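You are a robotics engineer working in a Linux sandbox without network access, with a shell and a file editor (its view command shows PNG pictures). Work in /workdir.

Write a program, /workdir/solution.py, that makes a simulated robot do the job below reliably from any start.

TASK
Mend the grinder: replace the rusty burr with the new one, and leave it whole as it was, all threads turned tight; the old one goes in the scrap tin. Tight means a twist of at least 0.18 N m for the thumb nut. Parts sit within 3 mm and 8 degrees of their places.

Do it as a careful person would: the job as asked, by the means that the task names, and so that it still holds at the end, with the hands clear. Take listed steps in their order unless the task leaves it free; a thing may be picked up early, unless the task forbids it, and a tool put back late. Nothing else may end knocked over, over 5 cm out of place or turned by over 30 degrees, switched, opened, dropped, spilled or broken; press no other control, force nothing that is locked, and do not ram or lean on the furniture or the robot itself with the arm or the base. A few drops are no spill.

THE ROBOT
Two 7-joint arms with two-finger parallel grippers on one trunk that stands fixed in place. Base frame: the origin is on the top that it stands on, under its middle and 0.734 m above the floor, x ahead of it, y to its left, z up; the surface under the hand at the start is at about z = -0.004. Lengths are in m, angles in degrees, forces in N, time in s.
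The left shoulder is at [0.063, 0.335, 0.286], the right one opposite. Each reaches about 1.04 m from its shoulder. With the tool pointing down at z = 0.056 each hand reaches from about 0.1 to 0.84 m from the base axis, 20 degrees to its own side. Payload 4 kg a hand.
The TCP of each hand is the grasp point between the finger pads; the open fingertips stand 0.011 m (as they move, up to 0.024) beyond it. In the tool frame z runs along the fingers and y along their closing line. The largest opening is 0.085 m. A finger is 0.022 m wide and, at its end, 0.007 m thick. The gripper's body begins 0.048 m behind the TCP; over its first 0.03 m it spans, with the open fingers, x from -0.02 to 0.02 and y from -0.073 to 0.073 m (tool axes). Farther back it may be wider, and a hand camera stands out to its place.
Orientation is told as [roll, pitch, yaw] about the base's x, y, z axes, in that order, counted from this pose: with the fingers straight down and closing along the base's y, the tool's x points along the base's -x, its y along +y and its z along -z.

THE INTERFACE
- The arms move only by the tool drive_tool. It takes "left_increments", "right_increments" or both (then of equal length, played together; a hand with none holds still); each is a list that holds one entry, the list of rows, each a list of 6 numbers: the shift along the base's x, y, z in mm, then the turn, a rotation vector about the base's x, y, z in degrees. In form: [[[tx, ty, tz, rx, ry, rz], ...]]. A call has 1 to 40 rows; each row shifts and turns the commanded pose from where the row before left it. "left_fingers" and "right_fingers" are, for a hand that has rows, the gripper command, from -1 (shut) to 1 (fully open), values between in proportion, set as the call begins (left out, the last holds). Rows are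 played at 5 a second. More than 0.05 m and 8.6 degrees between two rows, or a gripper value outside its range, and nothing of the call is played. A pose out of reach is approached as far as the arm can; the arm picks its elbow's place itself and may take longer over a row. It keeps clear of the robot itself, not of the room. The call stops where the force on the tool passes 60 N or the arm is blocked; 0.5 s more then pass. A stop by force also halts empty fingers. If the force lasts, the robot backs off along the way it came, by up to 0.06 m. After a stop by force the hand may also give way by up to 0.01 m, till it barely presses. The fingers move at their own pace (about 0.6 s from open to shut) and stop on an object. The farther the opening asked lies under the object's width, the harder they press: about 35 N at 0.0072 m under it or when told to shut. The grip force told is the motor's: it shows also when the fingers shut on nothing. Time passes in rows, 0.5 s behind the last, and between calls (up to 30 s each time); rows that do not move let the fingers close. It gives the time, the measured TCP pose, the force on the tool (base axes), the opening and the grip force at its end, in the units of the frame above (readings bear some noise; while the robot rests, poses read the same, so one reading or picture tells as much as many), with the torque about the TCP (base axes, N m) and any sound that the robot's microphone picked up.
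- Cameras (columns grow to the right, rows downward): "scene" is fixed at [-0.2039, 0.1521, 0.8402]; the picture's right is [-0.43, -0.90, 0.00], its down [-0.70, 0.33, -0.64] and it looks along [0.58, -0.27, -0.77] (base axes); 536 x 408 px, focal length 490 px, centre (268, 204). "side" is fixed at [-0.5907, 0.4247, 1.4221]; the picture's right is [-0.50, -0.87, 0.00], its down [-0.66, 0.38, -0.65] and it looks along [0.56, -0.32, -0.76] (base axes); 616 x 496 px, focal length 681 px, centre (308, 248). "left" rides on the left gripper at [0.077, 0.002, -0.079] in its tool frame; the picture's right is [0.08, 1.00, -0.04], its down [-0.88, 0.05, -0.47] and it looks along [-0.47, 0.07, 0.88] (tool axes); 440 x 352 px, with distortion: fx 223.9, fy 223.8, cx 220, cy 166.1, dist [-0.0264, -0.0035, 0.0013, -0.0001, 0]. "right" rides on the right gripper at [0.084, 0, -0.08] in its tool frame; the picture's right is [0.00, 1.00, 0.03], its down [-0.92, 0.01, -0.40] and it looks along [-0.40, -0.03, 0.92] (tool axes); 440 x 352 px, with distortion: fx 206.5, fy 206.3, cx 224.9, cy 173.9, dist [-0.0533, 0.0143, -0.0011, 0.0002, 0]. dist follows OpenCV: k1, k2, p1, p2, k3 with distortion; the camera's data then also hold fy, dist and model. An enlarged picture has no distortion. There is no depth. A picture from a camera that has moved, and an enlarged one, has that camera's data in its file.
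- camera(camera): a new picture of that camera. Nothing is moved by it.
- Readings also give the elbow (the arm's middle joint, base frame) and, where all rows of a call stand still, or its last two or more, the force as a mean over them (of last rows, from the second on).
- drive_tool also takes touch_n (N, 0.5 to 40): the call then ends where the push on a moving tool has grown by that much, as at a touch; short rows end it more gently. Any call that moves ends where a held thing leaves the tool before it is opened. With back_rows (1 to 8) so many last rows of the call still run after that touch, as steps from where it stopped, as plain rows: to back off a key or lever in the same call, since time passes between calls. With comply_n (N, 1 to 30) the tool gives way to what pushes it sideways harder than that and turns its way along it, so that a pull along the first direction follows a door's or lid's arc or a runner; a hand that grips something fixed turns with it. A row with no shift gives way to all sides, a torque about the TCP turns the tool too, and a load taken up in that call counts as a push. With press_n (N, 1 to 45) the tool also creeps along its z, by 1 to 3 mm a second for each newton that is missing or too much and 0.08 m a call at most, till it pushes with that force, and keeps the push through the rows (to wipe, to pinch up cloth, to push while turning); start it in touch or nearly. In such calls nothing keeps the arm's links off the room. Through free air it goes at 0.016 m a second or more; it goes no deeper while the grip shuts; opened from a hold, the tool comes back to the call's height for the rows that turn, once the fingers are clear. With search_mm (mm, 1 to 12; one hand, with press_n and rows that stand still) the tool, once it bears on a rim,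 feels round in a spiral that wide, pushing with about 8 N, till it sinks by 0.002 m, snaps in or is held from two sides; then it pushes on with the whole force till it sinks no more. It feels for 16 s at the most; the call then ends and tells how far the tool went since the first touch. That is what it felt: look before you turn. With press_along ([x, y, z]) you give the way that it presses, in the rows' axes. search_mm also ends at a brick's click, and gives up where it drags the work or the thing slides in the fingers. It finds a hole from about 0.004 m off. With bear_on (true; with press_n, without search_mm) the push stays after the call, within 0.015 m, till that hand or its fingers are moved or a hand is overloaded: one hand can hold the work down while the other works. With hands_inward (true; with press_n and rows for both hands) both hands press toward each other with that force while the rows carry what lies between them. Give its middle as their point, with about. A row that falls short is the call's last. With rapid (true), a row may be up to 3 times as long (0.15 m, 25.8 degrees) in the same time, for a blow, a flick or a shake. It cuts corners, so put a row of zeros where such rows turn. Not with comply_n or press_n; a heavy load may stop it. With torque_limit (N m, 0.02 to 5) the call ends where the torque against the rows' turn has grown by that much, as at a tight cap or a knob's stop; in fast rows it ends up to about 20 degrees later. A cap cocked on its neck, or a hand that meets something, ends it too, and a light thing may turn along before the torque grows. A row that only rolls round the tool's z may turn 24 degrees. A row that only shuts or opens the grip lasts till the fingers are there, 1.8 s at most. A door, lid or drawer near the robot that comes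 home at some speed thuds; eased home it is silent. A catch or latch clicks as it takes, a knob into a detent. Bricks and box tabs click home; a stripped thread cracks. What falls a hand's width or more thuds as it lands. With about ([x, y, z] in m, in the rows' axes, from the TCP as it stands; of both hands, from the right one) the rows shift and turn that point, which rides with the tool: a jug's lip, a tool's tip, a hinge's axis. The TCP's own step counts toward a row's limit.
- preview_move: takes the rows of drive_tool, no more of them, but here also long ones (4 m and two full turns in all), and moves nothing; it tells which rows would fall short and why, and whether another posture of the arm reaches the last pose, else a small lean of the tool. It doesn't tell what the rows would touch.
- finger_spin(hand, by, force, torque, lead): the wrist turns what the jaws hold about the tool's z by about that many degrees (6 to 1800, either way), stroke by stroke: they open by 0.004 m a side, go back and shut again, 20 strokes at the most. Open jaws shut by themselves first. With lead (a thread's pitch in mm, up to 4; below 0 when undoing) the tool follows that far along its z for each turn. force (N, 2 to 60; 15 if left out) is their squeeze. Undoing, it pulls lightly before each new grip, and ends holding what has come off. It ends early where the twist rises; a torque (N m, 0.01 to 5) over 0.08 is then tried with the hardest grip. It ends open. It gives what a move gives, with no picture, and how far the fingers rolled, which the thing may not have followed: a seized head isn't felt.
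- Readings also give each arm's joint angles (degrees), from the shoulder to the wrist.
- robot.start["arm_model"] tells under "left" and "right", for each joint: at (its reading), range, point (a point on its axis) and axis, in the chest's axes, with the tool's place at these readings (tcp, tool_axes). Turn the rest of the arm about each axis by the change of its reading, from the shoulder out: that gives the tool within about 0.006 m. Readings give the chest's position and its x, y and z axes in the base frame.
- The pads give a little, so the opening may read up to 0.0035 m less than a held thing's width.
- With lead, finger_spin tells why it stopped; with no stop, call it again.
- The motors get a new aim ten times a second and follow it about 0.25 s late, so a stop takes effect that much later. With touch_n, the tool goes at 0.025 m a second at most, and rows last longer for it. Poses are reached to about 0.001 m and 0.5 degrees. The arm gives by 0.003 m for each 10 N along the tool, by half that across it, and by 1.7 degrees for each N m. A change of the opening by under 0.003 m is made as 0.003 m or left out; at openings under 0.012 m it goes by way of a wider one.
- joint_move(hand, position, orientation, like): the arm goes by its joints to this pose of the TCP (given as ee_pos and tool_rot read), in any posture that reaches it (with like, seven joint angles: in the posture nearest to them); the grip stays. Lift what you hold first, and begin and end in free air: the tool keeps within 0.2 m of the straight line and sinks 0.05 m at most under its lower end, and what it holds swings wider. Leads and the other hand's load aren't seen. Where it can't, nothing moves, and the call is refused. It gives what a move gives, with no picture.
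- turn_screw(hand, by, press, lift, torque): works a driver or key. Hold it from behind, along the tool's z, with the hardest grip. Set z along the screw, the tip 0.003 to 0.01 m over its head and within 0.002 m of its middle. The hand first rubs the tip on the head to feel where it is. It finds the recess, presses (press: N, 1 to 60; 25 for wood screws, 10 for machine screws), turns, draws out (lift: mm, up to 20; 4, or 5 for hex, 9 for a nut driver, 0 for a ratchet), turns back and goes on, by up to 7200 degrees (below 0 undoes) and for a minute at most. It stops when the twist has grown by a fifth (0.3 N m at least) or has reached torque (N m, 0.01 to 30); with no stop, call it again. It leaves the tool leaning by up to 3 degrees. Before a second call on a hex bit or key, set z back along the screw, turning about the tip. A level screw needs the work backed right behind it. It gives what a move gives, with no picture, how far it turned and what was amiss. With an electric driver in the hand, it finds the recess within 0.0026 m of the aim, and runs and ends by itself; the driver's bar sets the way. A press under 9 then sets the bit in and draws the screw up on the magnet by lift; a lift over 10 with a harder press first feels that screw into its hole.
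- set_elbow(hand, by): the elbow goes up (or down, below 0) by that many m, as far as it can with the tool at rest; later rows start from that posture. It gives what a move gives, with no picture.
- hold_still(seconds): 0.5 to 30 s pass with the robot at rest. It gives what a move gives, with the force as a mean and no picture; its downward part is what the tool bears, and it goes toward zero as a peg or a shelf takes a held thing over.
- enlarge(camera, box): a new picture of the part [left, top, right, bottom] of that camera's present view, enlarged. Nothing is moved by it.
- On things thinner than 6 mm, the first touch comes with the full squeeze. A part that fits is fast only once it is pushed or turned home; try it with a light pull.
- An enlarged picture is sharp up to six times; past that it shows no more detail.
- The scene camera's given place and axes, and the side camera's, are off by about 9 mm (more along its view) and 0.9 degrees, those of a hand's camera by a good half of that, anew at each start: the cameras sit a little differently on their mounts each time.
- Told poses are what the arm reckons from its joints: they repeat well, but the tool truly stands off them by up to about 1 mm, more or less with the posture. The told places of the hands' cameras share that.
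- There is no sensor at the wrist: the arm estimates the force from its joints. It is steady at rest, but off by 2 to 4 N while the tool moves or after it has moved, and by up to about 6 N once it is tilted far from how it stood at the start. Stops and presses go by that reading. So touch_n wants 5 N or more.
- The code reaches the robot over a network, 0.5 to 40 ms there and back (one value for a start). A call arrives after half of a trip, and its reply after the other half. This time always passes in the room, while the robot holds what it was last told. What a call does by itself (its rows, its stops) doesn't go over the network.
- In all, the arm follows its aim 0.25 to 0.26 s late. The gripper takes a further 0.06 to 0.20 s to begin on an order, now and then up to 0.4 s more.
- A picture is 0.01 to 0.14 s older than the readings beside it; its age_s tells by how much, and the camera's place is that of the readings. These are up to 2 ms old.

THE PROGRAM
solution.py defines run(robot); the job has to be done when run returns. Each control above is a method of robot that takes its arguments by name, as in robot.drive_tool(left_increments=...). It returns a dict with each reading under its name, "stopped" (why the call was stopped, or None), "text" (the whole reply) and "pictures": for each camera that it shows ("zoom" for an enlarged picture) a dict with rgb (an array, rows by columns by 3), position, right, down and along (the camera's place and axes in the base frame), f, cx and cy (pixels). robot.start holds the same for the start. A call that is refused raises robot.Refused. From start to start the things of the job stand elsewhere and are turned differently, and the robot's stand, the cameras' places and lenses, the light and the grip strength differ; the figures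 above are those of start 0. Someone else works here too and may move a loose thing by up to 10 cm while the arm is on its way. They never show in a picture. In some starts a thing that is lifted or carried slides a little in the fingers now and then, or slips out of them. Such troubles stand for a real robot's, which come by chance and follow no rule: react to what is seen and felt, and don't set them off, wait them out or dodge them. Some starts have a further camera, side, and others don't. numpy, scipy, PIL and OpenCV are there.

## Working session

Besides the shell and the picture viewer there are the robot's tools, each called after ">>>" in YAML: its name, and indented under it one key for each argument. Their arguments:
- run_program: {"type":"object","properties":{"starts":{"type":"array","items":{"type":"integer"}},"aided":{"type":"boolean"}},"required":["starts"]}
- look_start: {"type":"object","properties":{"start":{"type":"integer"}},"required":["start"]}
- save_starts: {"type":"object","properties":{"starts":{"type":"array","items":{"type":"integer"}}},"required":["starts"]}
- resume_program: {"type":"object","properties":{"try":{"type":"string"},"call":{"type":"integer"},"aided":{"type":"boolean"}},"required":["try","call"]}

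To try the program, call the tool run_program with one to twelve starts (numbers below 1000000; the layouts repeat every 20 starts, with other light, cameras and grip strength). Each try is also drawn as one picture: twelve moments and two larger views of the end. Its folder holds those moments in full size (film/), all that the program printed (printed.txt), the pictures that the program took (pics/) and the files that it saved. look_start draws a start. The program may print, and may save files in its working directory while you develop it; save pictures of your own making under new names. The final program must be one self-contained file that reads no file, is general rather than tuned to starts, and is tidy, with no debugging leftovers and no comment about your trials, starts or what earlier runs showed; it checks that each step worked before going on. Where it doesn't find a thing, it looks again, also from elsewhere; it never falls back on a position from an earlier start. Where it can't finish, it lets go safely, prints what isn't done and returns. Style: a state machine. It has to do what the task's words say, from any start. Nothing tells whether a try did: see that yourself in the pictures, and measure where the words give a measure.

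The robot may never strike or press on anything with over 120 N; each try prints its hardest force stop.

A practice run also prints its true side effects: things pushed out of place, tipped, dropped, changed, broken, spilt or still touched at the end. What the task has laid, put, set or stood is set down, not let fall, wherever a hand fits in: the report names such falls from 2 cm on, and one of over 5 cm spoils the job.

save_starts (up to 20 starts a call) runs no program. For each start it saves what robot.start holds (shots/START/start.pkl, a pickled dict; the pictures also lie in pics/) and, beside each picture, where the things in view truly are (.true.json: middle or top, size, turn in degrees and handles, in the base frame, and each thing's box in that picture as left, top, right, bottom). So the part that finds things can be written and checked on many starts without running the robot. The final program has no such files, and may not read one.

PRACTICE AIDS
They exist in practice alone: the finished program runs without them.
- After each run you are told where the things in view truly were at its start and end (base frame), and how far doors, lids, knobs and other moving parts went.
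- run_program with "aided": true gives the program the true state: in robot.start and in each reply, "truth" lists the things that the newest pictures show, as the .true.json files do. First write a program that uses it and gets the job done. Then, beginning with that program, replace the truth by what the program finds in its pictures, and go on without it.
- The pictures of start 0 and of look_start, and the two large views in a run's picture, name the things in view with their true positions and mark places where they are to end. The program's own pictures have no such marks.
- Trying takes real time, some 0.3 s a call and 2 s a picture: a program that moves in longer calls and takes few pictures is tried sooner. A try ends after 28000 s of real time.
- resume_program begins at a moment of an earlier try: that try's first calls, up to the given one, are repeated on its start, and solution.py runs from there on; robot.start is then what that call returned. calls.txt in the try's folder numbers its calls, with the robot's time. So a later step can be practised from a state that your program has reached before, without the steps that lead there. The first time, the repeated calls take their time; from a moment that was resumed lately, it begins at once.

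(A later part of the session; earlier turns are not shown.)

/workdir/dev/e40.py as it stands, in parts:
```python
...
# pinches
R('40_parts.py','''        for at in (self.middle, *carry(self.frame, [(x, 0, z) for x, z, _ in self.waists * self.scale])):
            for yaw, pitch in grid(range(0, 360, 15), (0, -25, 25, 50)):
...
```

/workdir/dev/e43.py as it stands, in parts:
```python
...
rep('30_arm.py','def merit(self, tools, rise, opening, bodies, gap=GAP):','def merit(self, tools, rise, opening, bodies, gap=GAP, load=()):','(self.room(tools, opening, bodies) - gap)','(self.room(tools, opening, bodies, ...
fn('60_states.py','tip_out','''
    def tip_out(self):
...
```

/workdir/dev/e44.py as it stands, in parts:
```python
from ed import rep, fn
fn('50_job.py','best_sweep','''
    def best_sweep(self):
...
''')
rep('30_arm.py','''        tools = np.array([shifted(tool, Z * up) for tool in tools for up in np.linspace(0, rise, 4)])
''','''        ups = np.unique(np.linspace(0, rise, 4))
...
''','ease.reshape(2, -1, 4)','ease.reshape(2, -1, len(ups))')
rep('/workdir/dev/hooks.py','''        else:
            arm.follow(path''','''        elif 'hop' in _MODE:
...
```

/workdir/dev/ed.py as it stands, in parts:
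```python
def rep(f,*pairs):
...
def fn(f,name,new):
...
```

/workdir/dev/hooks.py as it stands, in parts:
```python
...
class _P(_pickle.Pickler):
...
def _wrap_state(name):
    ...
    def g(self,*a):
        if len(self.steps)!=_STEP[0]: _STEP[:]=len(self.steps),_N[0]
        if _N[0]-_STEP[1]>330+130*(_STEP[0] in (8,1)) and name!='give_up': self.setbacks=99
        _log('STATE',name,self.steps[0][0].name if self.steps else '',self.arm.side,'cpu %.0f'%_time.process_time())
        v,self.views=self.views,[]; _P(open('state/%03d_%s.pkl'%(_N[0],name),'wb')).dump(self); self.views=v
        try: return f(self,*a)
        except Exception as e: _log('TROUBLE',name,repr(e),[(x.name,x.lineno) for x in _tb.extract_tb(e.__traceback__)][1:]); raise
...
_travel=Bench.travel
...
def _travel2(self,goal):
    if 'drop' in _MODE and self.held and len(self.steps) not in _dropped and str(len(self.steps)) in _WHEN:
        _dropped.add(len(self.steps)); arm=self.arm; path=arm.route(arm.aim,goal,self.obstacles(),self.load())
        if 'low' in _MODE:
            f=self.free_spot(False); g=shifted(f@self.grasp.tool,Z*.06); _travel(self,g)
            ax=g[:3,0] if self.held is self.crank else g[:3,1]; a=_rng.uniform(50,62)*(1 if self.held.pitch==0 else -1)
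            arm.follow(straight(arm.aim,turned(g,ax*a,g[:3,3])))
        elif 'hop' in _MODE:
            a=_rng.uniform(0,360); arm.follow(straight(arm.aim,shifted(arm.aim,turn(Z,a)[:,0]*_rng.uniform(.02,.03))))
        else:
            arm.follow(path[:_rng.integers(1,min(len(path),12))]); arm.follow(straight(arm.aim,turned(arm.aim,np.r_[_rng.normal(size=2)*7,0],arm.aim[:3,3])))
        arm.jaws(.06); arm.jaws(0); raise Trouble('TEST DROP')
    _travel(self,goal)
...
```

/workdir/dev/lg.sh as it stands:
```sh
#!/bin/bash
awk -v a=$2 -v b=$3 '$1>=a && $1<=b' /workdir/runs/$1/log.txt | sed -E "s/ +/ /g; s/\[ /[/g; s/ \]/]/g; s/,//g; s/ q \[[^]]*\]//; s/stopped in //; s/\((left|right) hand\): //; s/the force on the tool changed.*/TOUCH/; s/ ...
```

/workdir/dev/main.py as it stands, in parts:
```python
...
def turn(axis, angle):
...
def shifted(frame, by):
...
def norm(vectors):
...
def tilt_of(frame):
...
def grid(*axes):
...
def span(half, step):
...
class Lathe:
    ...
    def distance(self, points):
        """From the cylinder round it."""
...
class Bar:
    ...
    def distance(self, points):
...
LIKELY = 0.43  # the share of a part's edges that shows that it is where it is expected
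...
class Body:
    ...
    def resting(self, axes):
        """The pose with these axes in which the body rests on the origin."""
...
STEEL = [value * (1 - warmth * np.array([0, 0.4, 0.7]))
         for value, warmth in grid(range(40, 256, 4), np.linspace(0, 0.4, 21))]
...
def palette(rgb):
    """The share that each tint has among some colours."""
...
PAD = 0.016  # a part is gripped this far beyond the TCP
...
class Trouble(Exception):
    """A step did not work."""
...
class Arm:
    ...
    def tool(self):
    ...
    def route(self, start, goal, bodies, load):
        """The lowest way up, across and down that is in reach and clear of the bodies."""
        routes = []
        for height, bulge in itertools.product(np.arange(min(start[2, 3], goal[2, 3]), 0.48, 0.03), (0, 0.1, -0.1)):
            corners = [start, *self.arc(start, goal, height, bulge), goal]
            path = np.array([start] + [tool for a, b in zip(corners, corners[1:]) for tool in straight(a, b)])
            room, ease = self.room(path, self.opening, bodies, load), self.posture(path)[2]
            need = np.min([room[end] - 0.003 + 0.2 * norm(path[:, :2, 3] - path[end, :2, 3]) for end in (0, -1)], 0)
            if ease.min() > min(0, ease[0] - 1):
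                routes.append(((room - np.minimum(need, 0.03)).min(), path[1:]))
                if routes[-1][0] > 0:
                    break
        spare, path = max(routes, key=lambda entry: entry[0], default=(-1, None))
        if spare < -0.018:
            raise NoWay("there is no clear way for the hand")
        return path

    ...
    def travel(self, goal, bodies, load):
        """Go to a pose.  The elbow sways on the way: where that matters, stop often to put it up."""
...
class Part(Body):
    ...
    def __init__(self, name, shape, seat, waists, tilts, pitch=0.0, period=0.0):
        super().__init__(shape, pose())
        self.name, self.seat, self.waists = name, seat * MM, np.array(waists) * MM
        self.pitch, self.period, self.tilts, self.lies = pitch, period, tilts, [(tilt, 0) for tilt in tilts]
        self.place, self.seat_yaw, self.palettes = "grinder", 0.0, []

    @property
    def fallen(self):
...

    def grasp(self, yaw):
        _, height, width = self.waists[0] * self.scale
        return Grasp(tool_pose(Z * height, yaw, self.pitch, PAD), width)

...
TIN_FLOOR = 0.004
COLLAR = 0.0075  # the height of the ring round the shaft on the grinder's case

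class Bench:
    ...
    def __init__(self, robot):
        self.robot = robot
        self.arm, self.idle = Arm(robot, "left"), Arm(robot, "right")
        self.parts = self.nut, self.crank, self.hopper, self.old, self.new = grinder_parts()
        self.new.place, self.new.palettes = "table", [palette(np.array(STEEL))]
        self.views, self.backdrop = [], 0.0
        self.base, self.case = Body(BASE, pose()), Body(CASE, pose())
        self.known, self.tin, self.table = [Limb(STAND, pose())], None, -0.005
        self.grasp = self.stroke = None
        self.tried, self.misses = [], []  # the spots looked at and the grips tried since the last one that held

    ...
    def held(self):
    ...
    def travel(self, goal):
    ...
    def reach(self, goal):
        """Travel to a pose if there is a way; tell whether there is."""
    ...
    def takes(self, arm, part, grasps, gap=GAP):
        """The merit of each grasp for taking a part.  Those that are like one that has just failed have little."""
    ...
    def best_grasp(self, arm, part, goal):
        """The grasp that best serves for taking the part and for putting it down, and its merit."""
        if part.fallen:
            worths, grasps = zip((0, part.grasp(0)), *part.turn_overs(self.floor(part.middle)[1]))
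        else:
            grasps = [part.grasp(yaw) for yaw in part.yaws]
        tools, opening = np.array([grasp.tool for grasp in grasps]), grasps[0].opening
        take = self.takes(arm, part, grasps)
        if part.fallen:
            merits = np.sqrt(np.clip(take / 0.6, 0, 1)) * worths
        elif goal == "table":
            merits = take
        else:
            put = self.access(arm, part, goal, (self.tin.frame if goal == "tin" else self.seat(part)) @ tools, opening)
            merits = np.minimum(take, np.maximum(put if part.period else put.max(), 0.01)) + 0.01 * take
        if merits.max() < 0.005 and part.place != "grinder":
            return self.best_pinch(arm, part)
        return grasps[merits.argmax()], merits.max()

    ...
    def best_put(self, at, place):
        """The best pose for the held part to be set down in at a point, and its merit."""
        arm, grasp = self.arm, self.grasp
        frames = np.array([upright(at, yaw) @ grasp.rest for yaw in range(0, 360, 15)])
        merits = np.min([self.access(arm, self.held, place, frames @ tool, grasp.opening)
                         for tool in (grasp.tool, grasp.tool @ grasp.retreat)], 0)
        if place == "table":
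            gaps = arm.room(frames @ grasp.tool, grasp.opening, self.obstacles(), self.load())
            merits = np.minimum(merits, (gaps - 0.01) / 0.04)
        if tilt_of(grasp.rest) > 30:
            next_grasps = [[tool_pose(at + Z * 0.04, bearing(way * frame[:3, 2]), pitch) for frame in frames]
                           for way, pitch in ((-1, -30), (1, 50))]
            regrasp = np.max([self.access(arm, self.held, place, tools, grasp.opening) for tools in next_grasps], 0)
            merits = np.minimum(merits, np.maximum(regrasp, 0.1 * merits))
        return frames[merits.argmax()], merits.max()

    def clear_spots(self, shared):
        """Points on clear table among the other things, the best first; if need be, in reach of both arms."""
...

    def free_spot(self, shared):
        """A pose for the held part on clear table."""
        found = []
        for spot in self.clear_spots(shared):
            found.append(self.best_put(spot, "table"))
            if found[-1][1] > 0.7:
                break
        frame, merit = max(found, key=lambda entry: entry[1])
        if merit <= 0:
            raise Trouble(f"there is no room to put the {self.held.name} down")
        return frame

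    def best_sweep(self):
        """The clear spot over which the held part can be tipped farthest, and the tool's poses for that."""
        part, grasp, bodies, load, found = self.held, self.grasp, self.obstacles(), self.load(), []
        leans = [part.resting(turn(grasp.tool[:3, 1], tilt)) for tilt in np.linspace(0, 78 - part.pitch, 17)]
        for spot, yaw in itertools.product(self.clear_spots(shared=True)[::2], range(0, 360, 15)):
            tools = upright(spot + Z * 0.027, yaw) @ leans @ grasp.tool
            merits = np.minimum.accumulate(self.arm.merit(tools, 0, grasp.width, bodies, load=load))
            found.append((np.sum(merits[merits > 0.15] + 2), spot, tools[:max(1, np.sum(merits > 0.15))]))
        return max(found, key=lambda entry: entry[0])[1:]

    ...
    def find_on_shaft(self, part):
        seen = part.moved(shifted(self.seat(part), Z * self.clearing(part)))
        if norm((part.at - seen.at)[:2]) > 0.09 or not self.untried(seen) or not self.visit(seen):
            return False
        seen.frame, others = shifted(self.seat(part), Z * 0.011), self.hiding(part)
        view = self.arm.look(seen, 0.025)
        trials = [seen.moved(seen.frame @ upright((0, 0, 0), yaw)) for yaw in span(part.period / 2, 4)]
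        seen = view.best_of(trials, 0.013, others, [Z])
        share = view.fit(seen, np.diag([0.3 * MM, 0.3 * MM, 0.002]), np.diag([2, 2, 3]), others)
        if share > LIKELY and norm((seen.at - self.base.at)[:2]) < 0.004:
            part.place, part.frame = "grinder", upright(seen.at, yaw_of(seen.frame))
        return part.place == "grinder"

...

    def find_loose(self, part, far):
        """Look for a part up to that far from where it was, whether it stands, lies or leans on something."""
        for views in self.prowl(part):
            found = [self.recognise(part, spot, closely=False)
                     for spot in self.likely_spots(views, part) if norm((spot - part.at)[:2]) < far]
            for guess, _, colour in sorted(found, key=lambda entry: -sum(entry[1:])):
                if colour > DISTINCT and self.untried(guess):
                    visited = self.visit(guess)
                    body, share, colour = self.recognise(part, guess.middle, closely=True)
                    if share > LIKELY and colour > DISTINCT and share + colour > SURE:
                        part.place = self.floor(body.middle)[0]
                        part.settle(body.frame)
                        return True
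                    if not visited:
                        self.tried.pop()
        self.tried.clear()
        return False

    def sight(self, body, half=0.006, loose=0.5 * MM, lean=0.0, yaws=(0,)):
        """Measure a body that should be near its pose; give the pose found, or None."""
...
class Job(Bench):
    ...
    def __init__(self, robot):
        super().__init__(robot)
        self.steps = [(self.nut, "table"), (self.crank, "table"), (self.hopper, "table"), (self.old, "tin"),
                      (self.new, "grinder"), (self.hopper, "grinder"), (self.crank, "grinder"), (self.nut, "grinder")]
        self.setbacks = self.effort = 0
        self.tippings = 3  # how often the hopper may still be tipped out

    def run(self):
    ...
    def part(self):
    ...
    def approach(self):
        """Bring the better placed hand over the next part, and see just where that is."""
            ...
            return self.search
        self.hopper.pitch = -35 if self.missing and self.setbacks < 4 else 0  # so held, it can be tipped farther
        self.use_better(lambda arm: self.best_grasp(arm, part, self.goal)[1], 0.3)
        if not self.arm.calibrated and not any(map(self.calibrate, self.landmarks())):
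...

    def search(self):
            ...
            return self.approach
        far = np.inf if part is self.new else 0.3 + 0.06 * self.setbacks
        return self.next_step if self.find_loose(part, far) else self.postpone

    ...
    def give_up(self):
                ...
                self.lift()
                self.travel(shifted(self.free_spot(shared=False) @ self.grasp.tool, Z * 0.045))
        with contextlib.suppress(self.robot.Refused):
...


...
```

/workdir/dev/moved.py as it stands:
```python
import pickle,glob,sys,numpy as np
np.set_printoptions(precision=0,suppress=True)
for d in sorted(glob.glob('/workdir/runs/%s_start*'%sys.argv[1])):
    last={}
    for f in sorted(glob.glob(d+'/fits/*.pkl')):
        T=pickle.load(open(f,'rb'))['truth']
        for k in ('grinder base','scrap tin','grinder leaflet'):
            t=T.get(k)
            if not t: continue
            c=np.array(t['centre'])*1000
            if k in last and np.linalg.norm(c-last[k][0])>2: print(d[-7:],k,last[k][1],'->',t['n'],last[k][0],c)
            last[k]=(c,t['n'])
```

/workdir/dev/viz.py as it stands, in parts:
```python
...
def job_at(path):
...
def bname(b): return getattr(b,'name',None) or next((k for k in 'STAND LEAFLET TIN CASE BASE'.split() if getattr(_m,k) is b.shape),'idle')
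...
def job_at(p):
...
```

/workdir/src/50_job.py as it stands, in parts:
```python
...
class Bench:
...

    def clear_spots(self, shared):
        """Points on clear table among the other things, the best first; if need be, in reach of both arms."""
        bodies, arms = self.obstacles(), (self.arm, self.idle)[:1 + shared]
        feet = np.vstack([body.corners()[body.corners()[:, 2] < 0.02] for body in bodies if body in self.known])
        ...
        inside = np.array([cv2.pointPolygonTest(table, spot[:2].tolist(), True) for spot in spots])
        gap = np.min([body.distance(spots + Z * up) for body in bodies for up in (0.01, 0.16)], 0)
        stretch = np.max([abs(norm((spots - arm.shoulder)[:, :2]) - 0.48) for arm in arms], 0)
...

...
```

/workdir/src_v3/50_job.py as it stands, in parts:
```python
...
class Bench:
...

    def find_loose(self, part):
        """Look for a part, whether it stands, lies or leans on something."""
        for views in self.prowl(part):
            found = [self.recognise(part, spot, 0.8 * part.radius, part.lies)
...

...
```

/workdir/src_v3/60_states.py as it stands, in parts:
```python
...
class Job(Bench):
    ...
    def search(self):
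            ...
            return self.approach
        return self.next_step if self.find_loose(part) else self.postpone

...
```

```bash
cd /workdir/dev; cat > e45.py <<'E'
from ed import rep, fn
rep('50_job.py','if share > LIKELY and norm((seen.at - self.base.at)[:2]) < 0.004:','if share > LIKELY + 0.1 and norm((seen.at - self.base.at)[:2]) < 0.004:',
'''        if part.fallen:
            worths, grasps = zip(''','''        if part is self.hopper and self.missing and not part.fallen:
            grasps = [part.grasp(30 + 120 * self.tippings + yaw, TIPPING_PITCH) for yaw in span(30, 10)]
            merits = self.takes(arm, part, grasps) * (1 - abs(span(0.3, 0.1)))
            if merits.max() > 0.15:
                return grasps[merits.argmax()], merits.max()
        if part.fallen:
            worths, grasps = zip(''',
'''COLLAR = ''','''TIPPING_PITCH = -35  # held so, and each time by another of its spokes, the hopper can be tipped out
COLLAR = ''',
'''        self.tried, self.misses = [], []  #''','''        self.tippings = 6  # how often the hopper may still be tipped out
        self.tried, self.misses = [], []  #''',
'''        leans = [part.resting(turn(grasp.tool[:3, 1], tilt)) for tilt in np.linspace(0, 78 - part.pitch, 17)]
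''','''        pitch = np.degrees(np.arcsin(grasp.tool[2, 0]))
        leans = [part.resting(turn(grasp.tool[:3, 1], tilt)) for tilt in np.linspace(0, 78 - pitch, 18)]
''',
'''    def find_loose(self, part, far):
        """Look for a part up to that far from where it was, whether it stands, lies or leans on something."""
''','''    def find_loose(self, part):
        """Look for a part round where it was, whether it stands, lies or leans on something."""
''','norm((spot - part.at)[:2]) < far]','norm((spot - part.at)[:2]) < part.stray]',
'''        self.tried.clear()
        return False
''','''        self.tried.clear()
        part.stray += 0.08
        return False
''')
fn('50_job.py','free_spot','''
    def reach_free_spot(self, shared):
        """Carry the held part over clear table; give the pose that it can be set down in there."""
        found = []
        for spot in self.clear_spots(shared):
            found.append(self.best_put(spot, "table"))
            if found[-1][1] > 0.7 and self.reach(shifted(found[-1][0] @ self.grasp.tool, Z * 0.045)):
                return found[-1][0]
        for frame, merit in sorted(found, key=lambda entry: -entry[1])[:20]:
            if merit > 0 and self.reach(shifted(frame @ self.grasp.tool, Z * 0.045)):
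                return frame
        raise Trouble(f"there is no room to put the {self.held.name} down")
''')
rep('40_parts.py','''        self.place, self.seat_yaw, self.palettes = "grinder", 0.0, []
''','''        self.place, self.seat_yaw, self.palettes = "grinder", 0.0, []
        self.stray = 0.3  # when it is lost, it is looked for up to this far from where it was
''','''    def grasp(self, yaw):
''','''    def grasp(self, yaw, pitch=0.0):
''','yaw, self.pitch, PAD), width)','yaw, self.pitch + pitch, PAD), width)')
rep('50_job.py','''self.new.place, self.new.palettes = "table", [palette(np.array(STEEL))]''','''self.new.place, self.new.palettes, self.new.stray = "table", [palette(np.array(STEEL))], np.inf''')
rep('60_states.py','''        self.tippings = 3  # how often the hopper may still be tipped out
''','','''        self.hopper.pitch = -35 if self.missing and self.setbacks < 4 else 0  # so held, it can be tipped farther
''','','''        far = np.inf if part is self.new else 0.3 + 0.06 * self.setbacks
''','','self.find_loose(part, far)','self.find_loose(part)',
'''        if place == "table":
            frame = self.free_spot(shared=self.goal != "table")
        self.travel(shifted(frame @ self.grasp.tool, Z * 0.045))
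''','''        if place == "tin":
            self.travel(shifted(frame @ self.grasp.tool, Z * 0.045))
        else:
            frame = self.reach_free_spot(shared=self.goal != "table")
''','self.travel(shifted(self.free_spot(shared=False) @ self.grasp.tool, Z * 0.045))','self.reach_free_spot(shared=False)')
rep('30_arm.py','''            if ease.min() > min(0, ease[0] - 1):
                routes.append(((room - np.minimum(need, 0.03)).min(), path[1:]))
                if routes[-1][0] > 0:
                    break
''','''            strain = max(min(0, ease[0] - 1) - ease.min(), 0)
            routes.append((min((room - np.minimum(need, 0.03)).min(), 0) - 0.005 * strain, path[1:]))
            if routes[-1][0] == 0:
                break
''')
rep('/workdir/dev/hooks.py',"f=self.free_spot(False); g=shifted(f@self.grasp.tool,Z*.06); _travel(self,g)","f=self.reach_free_spot(False); g=shifted(f@self.grasp.tool,Z*.06); _travel(self,g)")
E
python e45.py; python build.py; python - <<'E'
from viz import *
for f in ('030_start97/state/465_set_down','029_start77/state/145_set_down'):
    j=job_at('/workdir/runs/%s.pkl'%f); a=j.arm; a.raise_elbow=lambda s:None; out=[]; a.go=lambda p:out.append(len(p))
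    print(j.reach_free_spot(False)[:3,3],sum(out))
E
python build.py hooks.py; python -m pyflakes main.py 2>&1 | head; awk 'length>120' ../src/*.py
```

```text
[0.23 0.03 0.01] 14
[0.02 0.16 0.01] 112
python3.13: No module named pyflakes
```

>>> run_program:
  starts: [100,104,87,88,89,90,92,93]
  aided: true

```text
start 100: the program ran to its end; ended at 1113 s after 661 calls; force stops 0; side effects: none; picture: runs/031_start100/film.png
truly, at the start (base frame, m): grinder base middle [0.201, -0.014, 0.088], turned -57.0 degrees; burr middle [0.248, 0.098, 0.015], turned -84.0 degrees; brass hopper middle [0.201, -0.014, 0.118], turned -57.0 degrees; grinder crank middle [0.223, -0.048, 0.173], turned -57.0 degrees; thumb nut middle [0.201, -0.014, 0.178], turned -57.0 degrees; rusty burr middle [0.201, -0.014, 0.098], turned -57.0 degrees; scrap top [0.273, -0.336, 0.0], turned -83.0 degrees; grinder leaflet middle [0.467, -0.178, 0.129], turned -80.0 degrees; scrap tin middle [0.273, -0.336, 0.008], turned -83.0 degrees
truly, at the end (base frame, m): grinder base middle [0.202, -0.015, 0.088], turned -57.0 degrees; burr middle [0.248, 0.098, 0.015], turned -84.0 degrees; brass hopper middle [0.12, 0.144, 0.035], turned -60.0 degrees; grinder crank middle [0.044, -0.165, 0.011], turned -166.0 degrees; thumb nut middle [0.398, 0.112, 0.005], turned -177.0 degrees; rusty burr middle [0.273, -0.335, 0.019], turned -57.0 degrees; scrap top [0.273, -0.336, 0.0], turned -83.0 degrees; grinder leaflet middle [0.467, -0.178, 0.129], turned -80.0 degrees

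start 104: the program ran to its end; ended at 1006 s after 584 calls; force stops 0; side effects: none; picture: runs/031_start104/film.png
truly, at the start (base frame, m): grinder base middle [0.44, -0.045, 0.081], turned 62.0 degrees; burr middle [0.438, -0.225, 0.009], turned 78.0 degrees; brass hopper middle [0.44, -0.045, 0.111], turned 62.0 degrees; grinder crank middle [0.458, -0.01, 0.165], turned 62.0 degrees; thumb nut middle [0.44, -0.045, 0.17], turned 62.0 degrees; rusty burr middle [0.44, -0.045, 0.091], turned 62.0 degrees; scrap top [0.482, 0.235, -0.006], turned 92.0 degrees; grinder leaflet middle [0.188, 0.025, 0.123], turned 79.0 degrees; scrap tin middle [0.482, 0.235, 0.003], turned 92.0 degrees
truly, at the end (base frame, m): grinder base middle [0.441, -0.045, 0.081], turned 62.0 degrees; burr middle [0.438, -0.225, 0.009], turned 78.0 degrees; brass hopper middle [0.481, 0.095, 0.029], turned 60.0 degrees; grinder crank middle [0.394, 0.088, 0.005], turned -136.0 degrees; thumb nut middle [0.393, 0.149, -0.001], turned 72.0 degrees; rusty burr middle [0.483, 0.235, 0.013], turned -44.0 degrees; scrap top [0.482, 0.235, -0.006], turned 92.0 degrees; scrap tin middle [0.482, 0.235, 0.003], turned 92.0 degrees; grinder leaflet middle [0.188, 0.025, 0.123], turned 79.0 degrees

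start 87: the program ran to its end; ended at 778 s after 424 calls; force stops 0; side effects: none; picture: runs/031_start87/film.png
truly, at the start (base frame, m): grinder base middle [0.488, 0.008, 0.088], turned 118.0 degrees; burr middle [0.482, -0.125, 0.011], turned 87.0 degrees; brass hopper middle [0.488, 0.008, 0.119], turned 118.0 degrees; grinder crank middle [0.468, 0.045, 0.176], turned 118.0 degrees; thumb nut middle [0.488, 0.008, 0.182], turned 118.0 degrees; rusty burr middle [0.488, 0.008, 0.098], turned 118.0 degrees; scrap top [0.38, 0.268, -0.005], turned 89.0 degrees; scrap tin middle [0.38, 0.268, 0.004], turned 89.0 degrees; grinder leaflet middle [0.196, -0.003, 0.124], turned 100.0 degrees
truly, at the end (base frame, m): grinder base middle [0.487, 0.008, 0.088], turned 118.0 degrees; burr middle [0.482, -0.125, 0.011], turned 87.0 degrees; brass hopper middle [0.466, 0.168, 0.032], turned 90.0 degrees; grinder crank middle [0.366, 0.092, 0.007], turned -120.0 degrees; thumb nut middle [0.583, 0.078, 0.004], turned -30.0 degrees; rusty burr middle [0.487, 0.007, 0.098], turned 118.0 degrees; scrap top [0.38, 0.268, -0.005], turned 89.0 degrees; scrap tin middle [0.38, 0.268, 0.004], turned 89.0 degrees; grinder leaflet middle [0.196, -0.003, 0.124], turned 100.0 degrees
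Not done: thumb nut to the table; rusty burr to the tin; new burr to the grinder; hopper to the grinder; crank to the grinder; thumb nut to the grinder

start 88: the program ran to its end; ended at 1129 s after 706 calls; force stops 0; side effects: none; picture: runs/031_start88/film.png
truly, at the start (base frame, m): grinder base middle [0.35, -0.223, 0.089], turned 31.0 degrees; burr middle [0.262, -0.068, 0.015], turned 5.0 degrees; brass hopper middle [0.35, -0.223, 0.119], turned 31.0 degrees; grinder crank middle [0.385, -0.202, 0.171], turned 31.0 degrees; thumb nut middle [0.35, -0.223, 0.179], turned 92.0 degrees; rusty burr middle [0.35, -0.223, 0.098], turned 31.0 degrees; scrap top [0.73, -0.093, 0.001], turned 19.0 degrees; grinder leaflet middle [0.415, 0.194, 0.129], turned 15.0 degrees
truly, at the end (base frame, m): grinder base middle [0.35, -0.223, 0.089], turned 31.0 degrees; burr middle [0.262, -0.068, 0.015], turned 5.0 degrees; brass hopper middle [0.15, -0.163, 0.036], turned 61.0 degrees; grinder crank middle [0.482, -0.116, 0.012], turned 135.0 degrees; thumb nut middle [0.37, -0.023, 0.006], turned -20.0 degrees; rusty burr middle [0.731, -0.093, 0.019], turned -134.0 degrees; scrap top [0.73, -0.093, 0.001], turned 19.0 degrees; grinder leaflet middle [0.415, 0.194, 0.129], turned 15.0 degrees; scrap tin middle [0.73, -0.093, 0.01], turned 19.0 degrees

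start 89: the program ran to its end; ended at 1178 s after 699 calls; force stops 0; side effects: none; picture: runs/031_start89/film.png
truly, at the start (base frame, m): grinder base middle [0.483, 0.172, 0.092], turned 158.0 degrees; burr middle [0.669, 0.047, 0.014], turned 136.0 degrees; brass hopper middle [0.483, 0.172, 0.124], turned 158.0 degrees; grinder crank middle [0.444, 0.188, 0.179], turned 158.0 degrees; thumb nut middle [0.483, 0.172, 0.188], turned 5.0 degrees; rusty burr middle [0.483, 0.172, 0.102], turned 158.0 degrees; scrap top [0.216, 0.088, -0.001], turned -175.0 degrees; grinder leaflet middle [0.421, -0.209, 0.127], turned 167.0 degrees
truly, at the end (base frame, m): grinder base middle [0.483, 0.172, 0.092], turned 158.0 degrees; burr middle [0.669, 0.047, 0.014], turned 136.0 degrees; brass hopper middle [0.503, 0.011, 0.036], turned -108.0 degrees; grinder crank middle [0.375, 0.041, 0.01], turned 135.0 degrees; thumb nut middle [0.267, -0.028, 0.004], turned 57.0 degrees; rusty burr middle [0.217, 0.089, 0.019], turned 157.0 degrees; scrap top [0.216, 0.088, -0.001], turned -175.0 degrees; scrap tin middle [0.216, 0.088, 0.008], turned -175.0 degrees; grinder leaflet middle [0.421, -0.209, 0.127], turned 167.0 degrees

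start 90: the program ran to its end; ended at 749 s after 448 calls; force stops 0; side effects: none; picture: runs/031_start90/film.png
truly, at the start (base frame, m): grinder base middle [0.489, 0.054, 0.085], turned 153.0 degrees; burr middle [0.724, 0.053, 0.012], turned -157.0 degrees; brass hopper middle [0.489, 0.054, 0.115], turned 153.0 degrees; grinder crank middle [0.453, 0.073, 0.168], turned 153.0 degrees; thumb nut middle [0.489, 0.054, 0.176], turned -23.0 degrees; rusty burr middle [0.489, 0.054, 0.095], turned 153.0 degrees; scrap top [0.315, 0.108, -0.003], turned -177.0 degrees; grinder leaflet middle [0.587, -0.21, 0.126], turned 159.0 degrees; scrap tin middle [0.315, 0.108, 0.005], turned -177.0 degrees
truly, at the end (base frame, m): grinder base middle [0.489, 0.054, 0.085], turned 153.0 degrees; burr middle [0.724, 0.053, 0.012], turned -157.0 degrees; brass hopper middle [0.129, 0.135, 0.032], turned -74.0 degrees; grinder crank middle [0.317, -0.039, 0.008], turned 45.0 degrees; thumb nut middle [0.254, -0.189, 0.002], turned -33.0 degrees; rusty burr middle [0.316, 0.109, 0.016], turned 107.0 degrees; scrap top [0.315, 0.108, -0.003], turned -177.0 degrees; scrap tin middle [0.315, 0.108, 0.005], turned -177.0 degrees; grinder leaflet middle [0.587, -0.21, 0.126], turned 159.0 degrees

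start 92: the program ran to its end; ended at 797 s after 455 calls; force stops 0; side effects: none; picture: runs/031_start92/film.png
truly, at the start (base frame, m): grinder base middle [0.188, -0.133, 0.093], turned -104.0 degrees; burr middle [0.193, 0.151, 0.018], turned -75.0 degrees; brass hopper middle [0.188, -0.133, 0.123], turned -104.0 degrees; grinder crank middle [0.178, -0.173, 0.177], turned -104.0 degrees; thumb nut middle [0.188, -0.133, 0.185], turned 68.0 degrees; rusty burr middle [0.188, -0.133, 0.102], turned -104.0 degrees; scrap top [0.226, -0.319, 0.002], turned -86.0 degrees; grinder leaflet middle [0.489, -0.087, 0.131], turned -76.0 degrees
truly, at the end (base frame, m): grinder base middle [0.188, -0.133, 0.093], turned -104.0 degrees; burr middle [0.193, 0.151, 0.018], turned -75.0 degrees; brass hopper middle [0.348, -0.214, 0.038], turned -76.0 degrees; grinder crank middle [0.301, 0.022, 0.014], turned 178.0 degrees; thumb nut middle [0.324, -0.087, 0.007], turned 3.0 degrees; rusty burr middle [0.226, -0.319, 0.022], turned -134.0 degrees; scrap top [0.226, -0.319, 0.002], turned -86.0 degrees; scrap tin middle [0.226, -0.319, 0.011], turned -86.0 degrees; grinder leaflet middle [0.489, -0.087, 0.131], turned -76.0 degrees

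start 93: the program ran to its end; ended at 1698 s after 1024 calls; force stops 0; side effects: none; picture: runs/031_start93/film.png
truly, at the start (base frame, m): grinder base middle [0.263, 0.1, 0.091], turned -81.0 degrees; burr middle [0.187, 0.254, 0.016], turned -102.0 degrees; brass hopper middle [0.263, 0.1, 0.122], turned -81.0 degrees; grinder crank middle [0.27, 0.06, 0.177], turned -81.0 degrees; thumb nut middle [0.263, 0.1, 0.183], turned 84.0 degrees; rusty burr middle [0.263, 0.1, 0.101], turned -81.0 degrees; scrap top [0.213, -0.169, 0.001], turned -80.0 degrees; grinder leaflet middle [0.519, 0.039, 0.129], turned -93.0 degrees
truly, at the end (base frame, m): grinder base middle [0.263, 0.1, 0.091], turned -81.0 degrees; burr middle [0.187, 0.254, 0.016], turned -102.0 degrees; brass hopper middle [0.083, 0.14, 0.037], turned 45.0 degrees; grinder crank middle [0.314, -0.099, 0.012], turned -105.0 degrees; thumb nut middle [0.033, -0.164, 0.006], turned 161.0 degrees; rusty burr middle [0.214, -0.169, 0.02], turned -112.0 degrees; scrap top [0.213, -0.169, 0.001], turned -80.0 degrees; scrap tin middle [0.213, -0.169, 0.009], turned -80.0 degrees
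```

```bash
cd /workdir/dev; python flow.py 031 | tr -d '\n' | sed 's/031_/\n031_/g; s/THUMB NUT/N/g; s/<the thumb nut cannot be seen or reached>//g; s/  */ /g' | cut -c1-480; echo; python moved.py 031; tail -n 200 ../runs/031_start87/log.txt | grep -m2 -B12 TROUBLE | sed -E "s/ +/ /g" | cut -c1-170 | head -30
```

```text
031_start100 1113s N set_134 !137:set_<TEST DROP> sear140 post247 CRANK set_267 N sear289 post366 HOPPER tip_377 !378:tip_<the held thing left th> sear381 tip_398 set_403 N sear417 post491 RUSTY BURR set_502 N sear515 post590 HOPPER tip_598 set_601 N sear611 set_631 set_650
031_start104 1006s N set_124 !127:set_<TEST DROP> sear130 !245:sear<the hand did not follow> sear248 post336 CRANK set_356 N sear363 post440 HOPPER tip_451 set_456 N sear476 set_497 set_526 set_550 RUSTY BURR set_571
031_start87 778s N set_129 !132:set_<TEST DROP> sear135 post235 CRANK set_255 N sear262 post340 HOPPER tip_352 set_357 N sear374 set_400 !400:set_<there is no room to put the thumb nut down> set_402 !402:set_<there is no room to put the thumb nut down> set_404 !404:set_<there is no room to put the thumb nut down> set_406 !406:set_<there is no room to put the thumb nut down> set_408 !408:set_<there is no room to put the thumb nut down> set_410 !410:set_<there is no room to put
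031_start88 1129s N set_139 !142:set_<TEST DROP> sear145 post224 CRANK set_244 N sear251 post333 HOPPER tip_344 set_351 N sear366 post443 RUSTY BURR set_454 N sear469 post545 HOPPER tip_555 set_561 N sear574 post650 HOPPER tip_673 set_679 N set_699
031_start89 1178s N set_131 !134:set_<TEST DROP> sear137 post234 CRANK set_258 N sear265 post345 HOPPER !353:grip<the fingers met something on their way to the ho> !363:grip<the fingers met something on their way to the ho> tip_387 set_392 N sear407 post482 RUSTY BURR set_494 N sear508 post586 HOPPER tip_606 !609:tip_<the held thing left th> sear612 set_635 N sear647 set_667 set_687
031_start90 749s N set_126 !129:set_<TEST DROP> sear132 post214 CRANK set_234 N sear241 post323 HOPPER tip_336 set_342 N sear357 set_390 set_409 RUSTY BURR set_425
031_start92 797s N set_128 !131:set_<TEST DROP> sear134 post213 CRANK set_233 N sear240 post321 HOPPER tip_332 set_338 N sear366 set_392 set_415 RUSTY BURR set_443
031_start93 1698s N set_128 !131:set_<TEST DROP> sear134 post238 CRANK set_258 N sear275 post353 HOPPER tip_366 set_375 N sear393 post476 RUSTY BURR set_487 N sear499 post573 HOPPER tip_581 set_584 N sear610 post693 HOPPER tip_701 set_704 N sear730 post806 HOPPER tip_816 set_823 N sear855 post931 HOPPER tip_939 set_942 N sear968 set_1007

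393 681 fit tip_about thumb nut 0.74 [586.4 87.6 4.7] yaw -28.7 tilt 91.6 ERR [-0.3 0.4 0.4] yaw 1 tilt(true) 90 nutyaw -30.0
393 681 STATE approach thumb nut left cpu 63
394 689 . drive l 1 {'left_fingers': -0.05} [581.5 78.2 58.6] [0.0, 19.9, 34.1] F [2.5, -0.7, 1.3] Mz -0.18 w 40.8 0.0 q [ 12 60 -12 58 -5 73 128] 
395 691 . drive l 8 [582.1 80.2 75.5] [0.0, 20.9, 60.5] F [0.7, -0.9, 0.2] Mz -0.27 w 40.8 0.0 q [ 10 53 -8 70 -15 62 111] 
396 691 fit sight thumb nut 0.77 [586.2 87.4 4.5] yaw -29.8 tilt 92.5 ERR [-0.5 0.3 0.1] yaw 0 tilt(true) 90 nutyaw -30.0
396 691 STATE grip thumb nut left cpu 65
397 692 . drive l 3 [581.1 78.8 75.2] [0.2, 17.2, 60.0] F [0.6, -1.1, 0.4] Mz -0.15 w 40.8 0.0 q [ 13 52 -6 71 -13 61 109] 
398 695 . drive l 4 {'touch_n': 9} [581.5 79. 20.8] [0.2, 17.2, 60.0] F [0.7, -1.7, 0.1] Mz -0.18 w 40.8 0.1 q [ 13 57 -7 72 -13 55 110] 
399 696 . drive l 1 {'left_fingers': -1.0} [581.6 79. 21. ] [0.1, 17.2, 60.0] F [0.6, -1.7, 0.3] Mz -0.17 w 25.2 42.9 q [ 13 57 -7 72 -13 55 110] 
399 696 STATE lift thumb nut left cpu 65
400 699 . drive l 5 {'touch_n': 10} [581.3 79. 61.3] [0.1, 17.2, 60.0] F [1.2, -0.1, 0.7] Mz -0.22 w 25.2 42.6 q [ 13 53 -7 71 -12 59 109] 
400 699 STATE set_down thumb nut left cpu 65
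400 699 TROUBLE set_down Trouble('there is no room to put the thumb nut down') [('set_down', 1712), ('reach_free_spot', 1270)]
400 699 STATE recover thumb nut left cpu 69
401 704 . drive l 2 [581.3 79. 61.2] [0.1, 17.2, 60.0] F [1.1, -0.2, 0.8] Mz -0.2 w 25.2 42.7 q [ 13 53 -7 72 -12 59 109] 
401 704 STATE lift thumb nut left cpu 69
402 706 . drive l 3 {'touch_n': 10} [581.3 78.8 62.3] [0.1, 17.2, 60.0] F [1.5, -0.2, 0.8] Mz -0.18 w 25.2 42.6 q [ 13 53 -7 71 -12 59 109] 
402 706 STATE set_down thumb nut left cpu 69
402 706 TROUBLE set_down Trouble('there is no room to put the thumb nut down') [('set_down', 1712), ('reach_free_spot', 1270)]
```

```bash
cd /workdir/dev; python - <<'E'
from viz import *
j=job_at('/workdir/runs/031_start87/state/400_set_down.pkl'); a=j.arm; g=j.grasp
t=g.rest@g.tool; print('pitch',np.degrees(np.arcsin(t[2,0])),tilt_of(g.rest))
S=j.clear_spots(False); print((S[:,:2]*100).round().astype(int).tolist())
print(np.array([j.best_put(s,'table')[1] for s in S]))
for b in j.known: print(bname(b),b.middle)
G=grid(np.arange(.3,.72,.04),np.arange(-.3,.42,.04),[j.table]); M=np.array([j.best_put(s,'table')[1] for s in G]).reshape(11,-1); np.set_printoptions(precision=1); print(np.maximum(M,0))
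E
bash lg.sh 031_start104 241 245 250 | grep -v fit
```

```text
pitch 62.73690701899122 46.999999999999986
[[39, -11], [39, -7], [39, -13], [37, -9], [35, -1], [39, -3], [39, -15], [37, -13], [35, 1], [41, 9], [41, -15], [45, 9], [41, 7], [37, 3], [33, -1], [43, -5], [45, 11], [33, 3], [47, 1], [49, -1], [47, -1], [43, -13], [47, 9], [45, 1], [45, -9], [45, -1], [47, 5], [41, 15], [47, 11], [43, 1], [43, 3], [49, 11], [51, 1], [31, 5], [37, -17], [35, -15], [41, 13], [7, -17], [51, 3], [33, 5], [33, 11], [33, 13], [41, 19], [53, -1], [47, -7], [31, 7], [37, 17], [35, 11], [33, 7], [35, 17], [49, -7], [33, -13], [45, 13], [37, 13], [43, 15], [9, -21], [7, -7], [9, -19], [29, -3], [9, -17]]
[-0.13 -0.28 -0.02 -0.06 -0.29 -0.45 -0.06 -0.21 -0.15 -0.53 -0.11 -1.04 -0.44 -0.4  -0.31 -0.83 -1.02 -0.29 -1.61 -1.4  -1.38 -0.35 -1.04 -1.49 -0.81 -1.34 -1.06 -0.6  -1.13 -1.12 -0.73 -0.58 -1.4
 -0.5  -0.09 -0.4  -0.63 -0.91 -1.34 -0.41 -0.2  -0.3  -0.54 -1.24 -1.11 -0.35 -0.42 -0.27 -0.45 -0.3  -0.91 -0.47 -1.23 -0.42 -0.78 -1.17 -0.84 -0.97 -0.43 -0.91]
STAND [-0.07  0.    0.44]
LEAFLET [0.2  0.   0.13]
TIN [0.39 0.28 0.01]
BASE [0.49 0.01 0.13]
CASE [0.49 0.01 0.04]
thumb nut [0.58 0.08 0.  ]
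crank [0.37 0.09 0.01]
hopper [0.47 0.17 0.03]
rusty burr [0.49 0.01 0.1 ]
new burr [ 0.48 -0.13  0.01]
[[0.  0.  0.  0.  0.  0.  0.  0.  0.  0.  0.  0.  0.  0.  0.  0.  0.1 0. ]
 [0.  0.  0.  0.  0.  0.  0.  0.  0.  0.  0.  0.  0.  0.  0.  0.  0.  0.1]
 [0.  0.  0.  0.  0.  0.  0.  0.  0.  0.  0.  0.  0.  0.  0.  0.  0.  0.2]
 [0.  0.  0.  0.  0.  0.  0.  0.  0.  0.  0.  0.  0.  0.  0.  0.  0.  0.3]
 [0.  0.  0.  0.  0.  0.  0.  0.  0.  0.  0.  0.  0.  0.  0.  0.  0.  0.4]
 [0.  0.  0.  0.  0.  0.  0.  0.  0.  0.  0.  0.  0.  0.  0.  0.1 0.4 0.5]
 [0.  0.  0.  0.  0.  0.  0.  0.  0.  0.  0.  0.  0.  0.  0.2 0.5 0.5 0.6]
 [0.  0.  0.  0.  0.  0.  0.  0.  0.  0.  0.1 0.1 0.4 0.5 0.6 0.6 0.6 0.7]
 [0.  0.  0.1 0.1 0.  0.  0.1 0.  0.1 0.2 0.6 0.6 0.8 0.8 0.7 0.7 0.8 0.8]
 [0.  0.  0.1 0.1 0.1 0.1 0.1 0.1 0.1 0.7 0.9 0.9 0.8 0.8 0.8 0.9 0.9 0.8]
 [0.  0.  0.1 0.1 0.1 0.1 0.1 0.1 0.1 0.1 0.2 0.1 0.6 0.9 1.  0.9 0.9 0.9]]
241 413  r 8 [471.8 -420.9 306.4] [-0.1 10.1 136.4] F [-1.3 -1.5 1.5] Mz 0.08 w 85.1 0.0 
242 415  r 8 [521. -288.4 262.5] [0.3 13.9 143.4] F [-1.7 -1.6 1.7] Mz -0.03 w 85.1 0.1 
243 417  r 8 [525.1 -133.8 218.7] [0.1 17.7 150.1] F [-0.4 -1.0 1.4] Mz 0.11 w 85.1 0.2 
244 418 . set_e r 0 {by: 0.2} [525.1 -134. 218.9] [0.1 17.7 150.2] F [0.9 0.3 0.4] Mz -0.1 w 85.1 0.0 [right hand out of reach approached as far as the arm can: row 1]
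245 420  r 7 [514.4 -78.3 202.3] [-0.2 18.7 152.5] F [-2.3 -1.1 1.9] Mz -0.02 w 85.1 0.0 [right hand out of reach approached as far as the arm can: row 3 (row 3: joint 1 at its end (1 is at the shoulder); short by 0.027 m and 1.0 degrees)]
245 420 TROUBLE search Trouble(the hand did not follow) [(search 1607) (find_loose 1388) (visit 1179) (reach 1139) (_travel2 1978) (travel 1134) (travel 877) (go 832)]
245 420 STATE recover thumb nut right cpu 43
```

```bash
cd /workdir/dev; cat > e46.py <<'E'
from ed import rep, fn
rep('50_job.py','''    def clear_spots(self, shared):
        """Points on clear table among the other things, the best first; if need be, in reach of both arms."""
''','''    def clear_spots(self, shared, beyond=0.0):
        """Points on clear table, the best first: among the other things or, ahead of the robot, that far
        beyond them, and if shared, in reach of both arms."""
''','''        gap = np.min([body.distance(spots + Z * up)''','''        inside += beyond * (spots[:, 0] > 0.2)
        gap = np.min([body.distance(spots + Z * up)''')
fn('50_job.py','reach_free_spot','''
    def reach_free_spot(self, shared):
        """Carry the held part over clear table; give the pose that it can be set down in there."""
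        found = []
        for beyond, least in ((0, 0.25), (0.12, 0)):
            for spot in self.clear_spots(shared, beyond):
                found.append(self.best_put(spot, "table"))
                if found[-1][1] > 0.7 and self.reach(shifted(found[-1][0] @ self.grasp.tool, Z * 0.045)):
                    return found[-1][0]
            for frame, merit in sorted(found, key=lambda entry: -entry[1])[:15]:
                if merit > least and self.reach(shifted(frame @ self.grasp.tool, Z * 0.045)):
                    return frame
        raise Trouble(f"there is no room to put the {self.held.name} down")
''')
E
python e46.py; python build.py hooks.py; python - <<'E'
from viz import *
for f in ('031_start87/state/400_set_down','030_start97/state/465_set_down','029_start77/state/145_set_down'):
    j=job_at('/workdir/runs/%s.pkl'%f); a=j.arm; a.raise_elbow=lambda s:None; out=[]; a.go=lambda p:out.append(len(p))
    p=j.reach_free_spot(False)[:3,3]; print(p,sum(out),j.best_put(p*[1,1,0]+Z*j.table,'table')[1])
E
echo "drop pick2 7 6 5 4 3 2 1" > mode.txt; sed -i 's/>330+130/>450+130/' hooks.py; python build.py hooks.py
```

```text
[ 0.59  0.19 -0.  ] 12 0.5210313129848236
[0.43 0.35 0.01] 28 0.26654098409648275
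[ 0.59 -0.13  0.01] 34 0.4135990958133924
```

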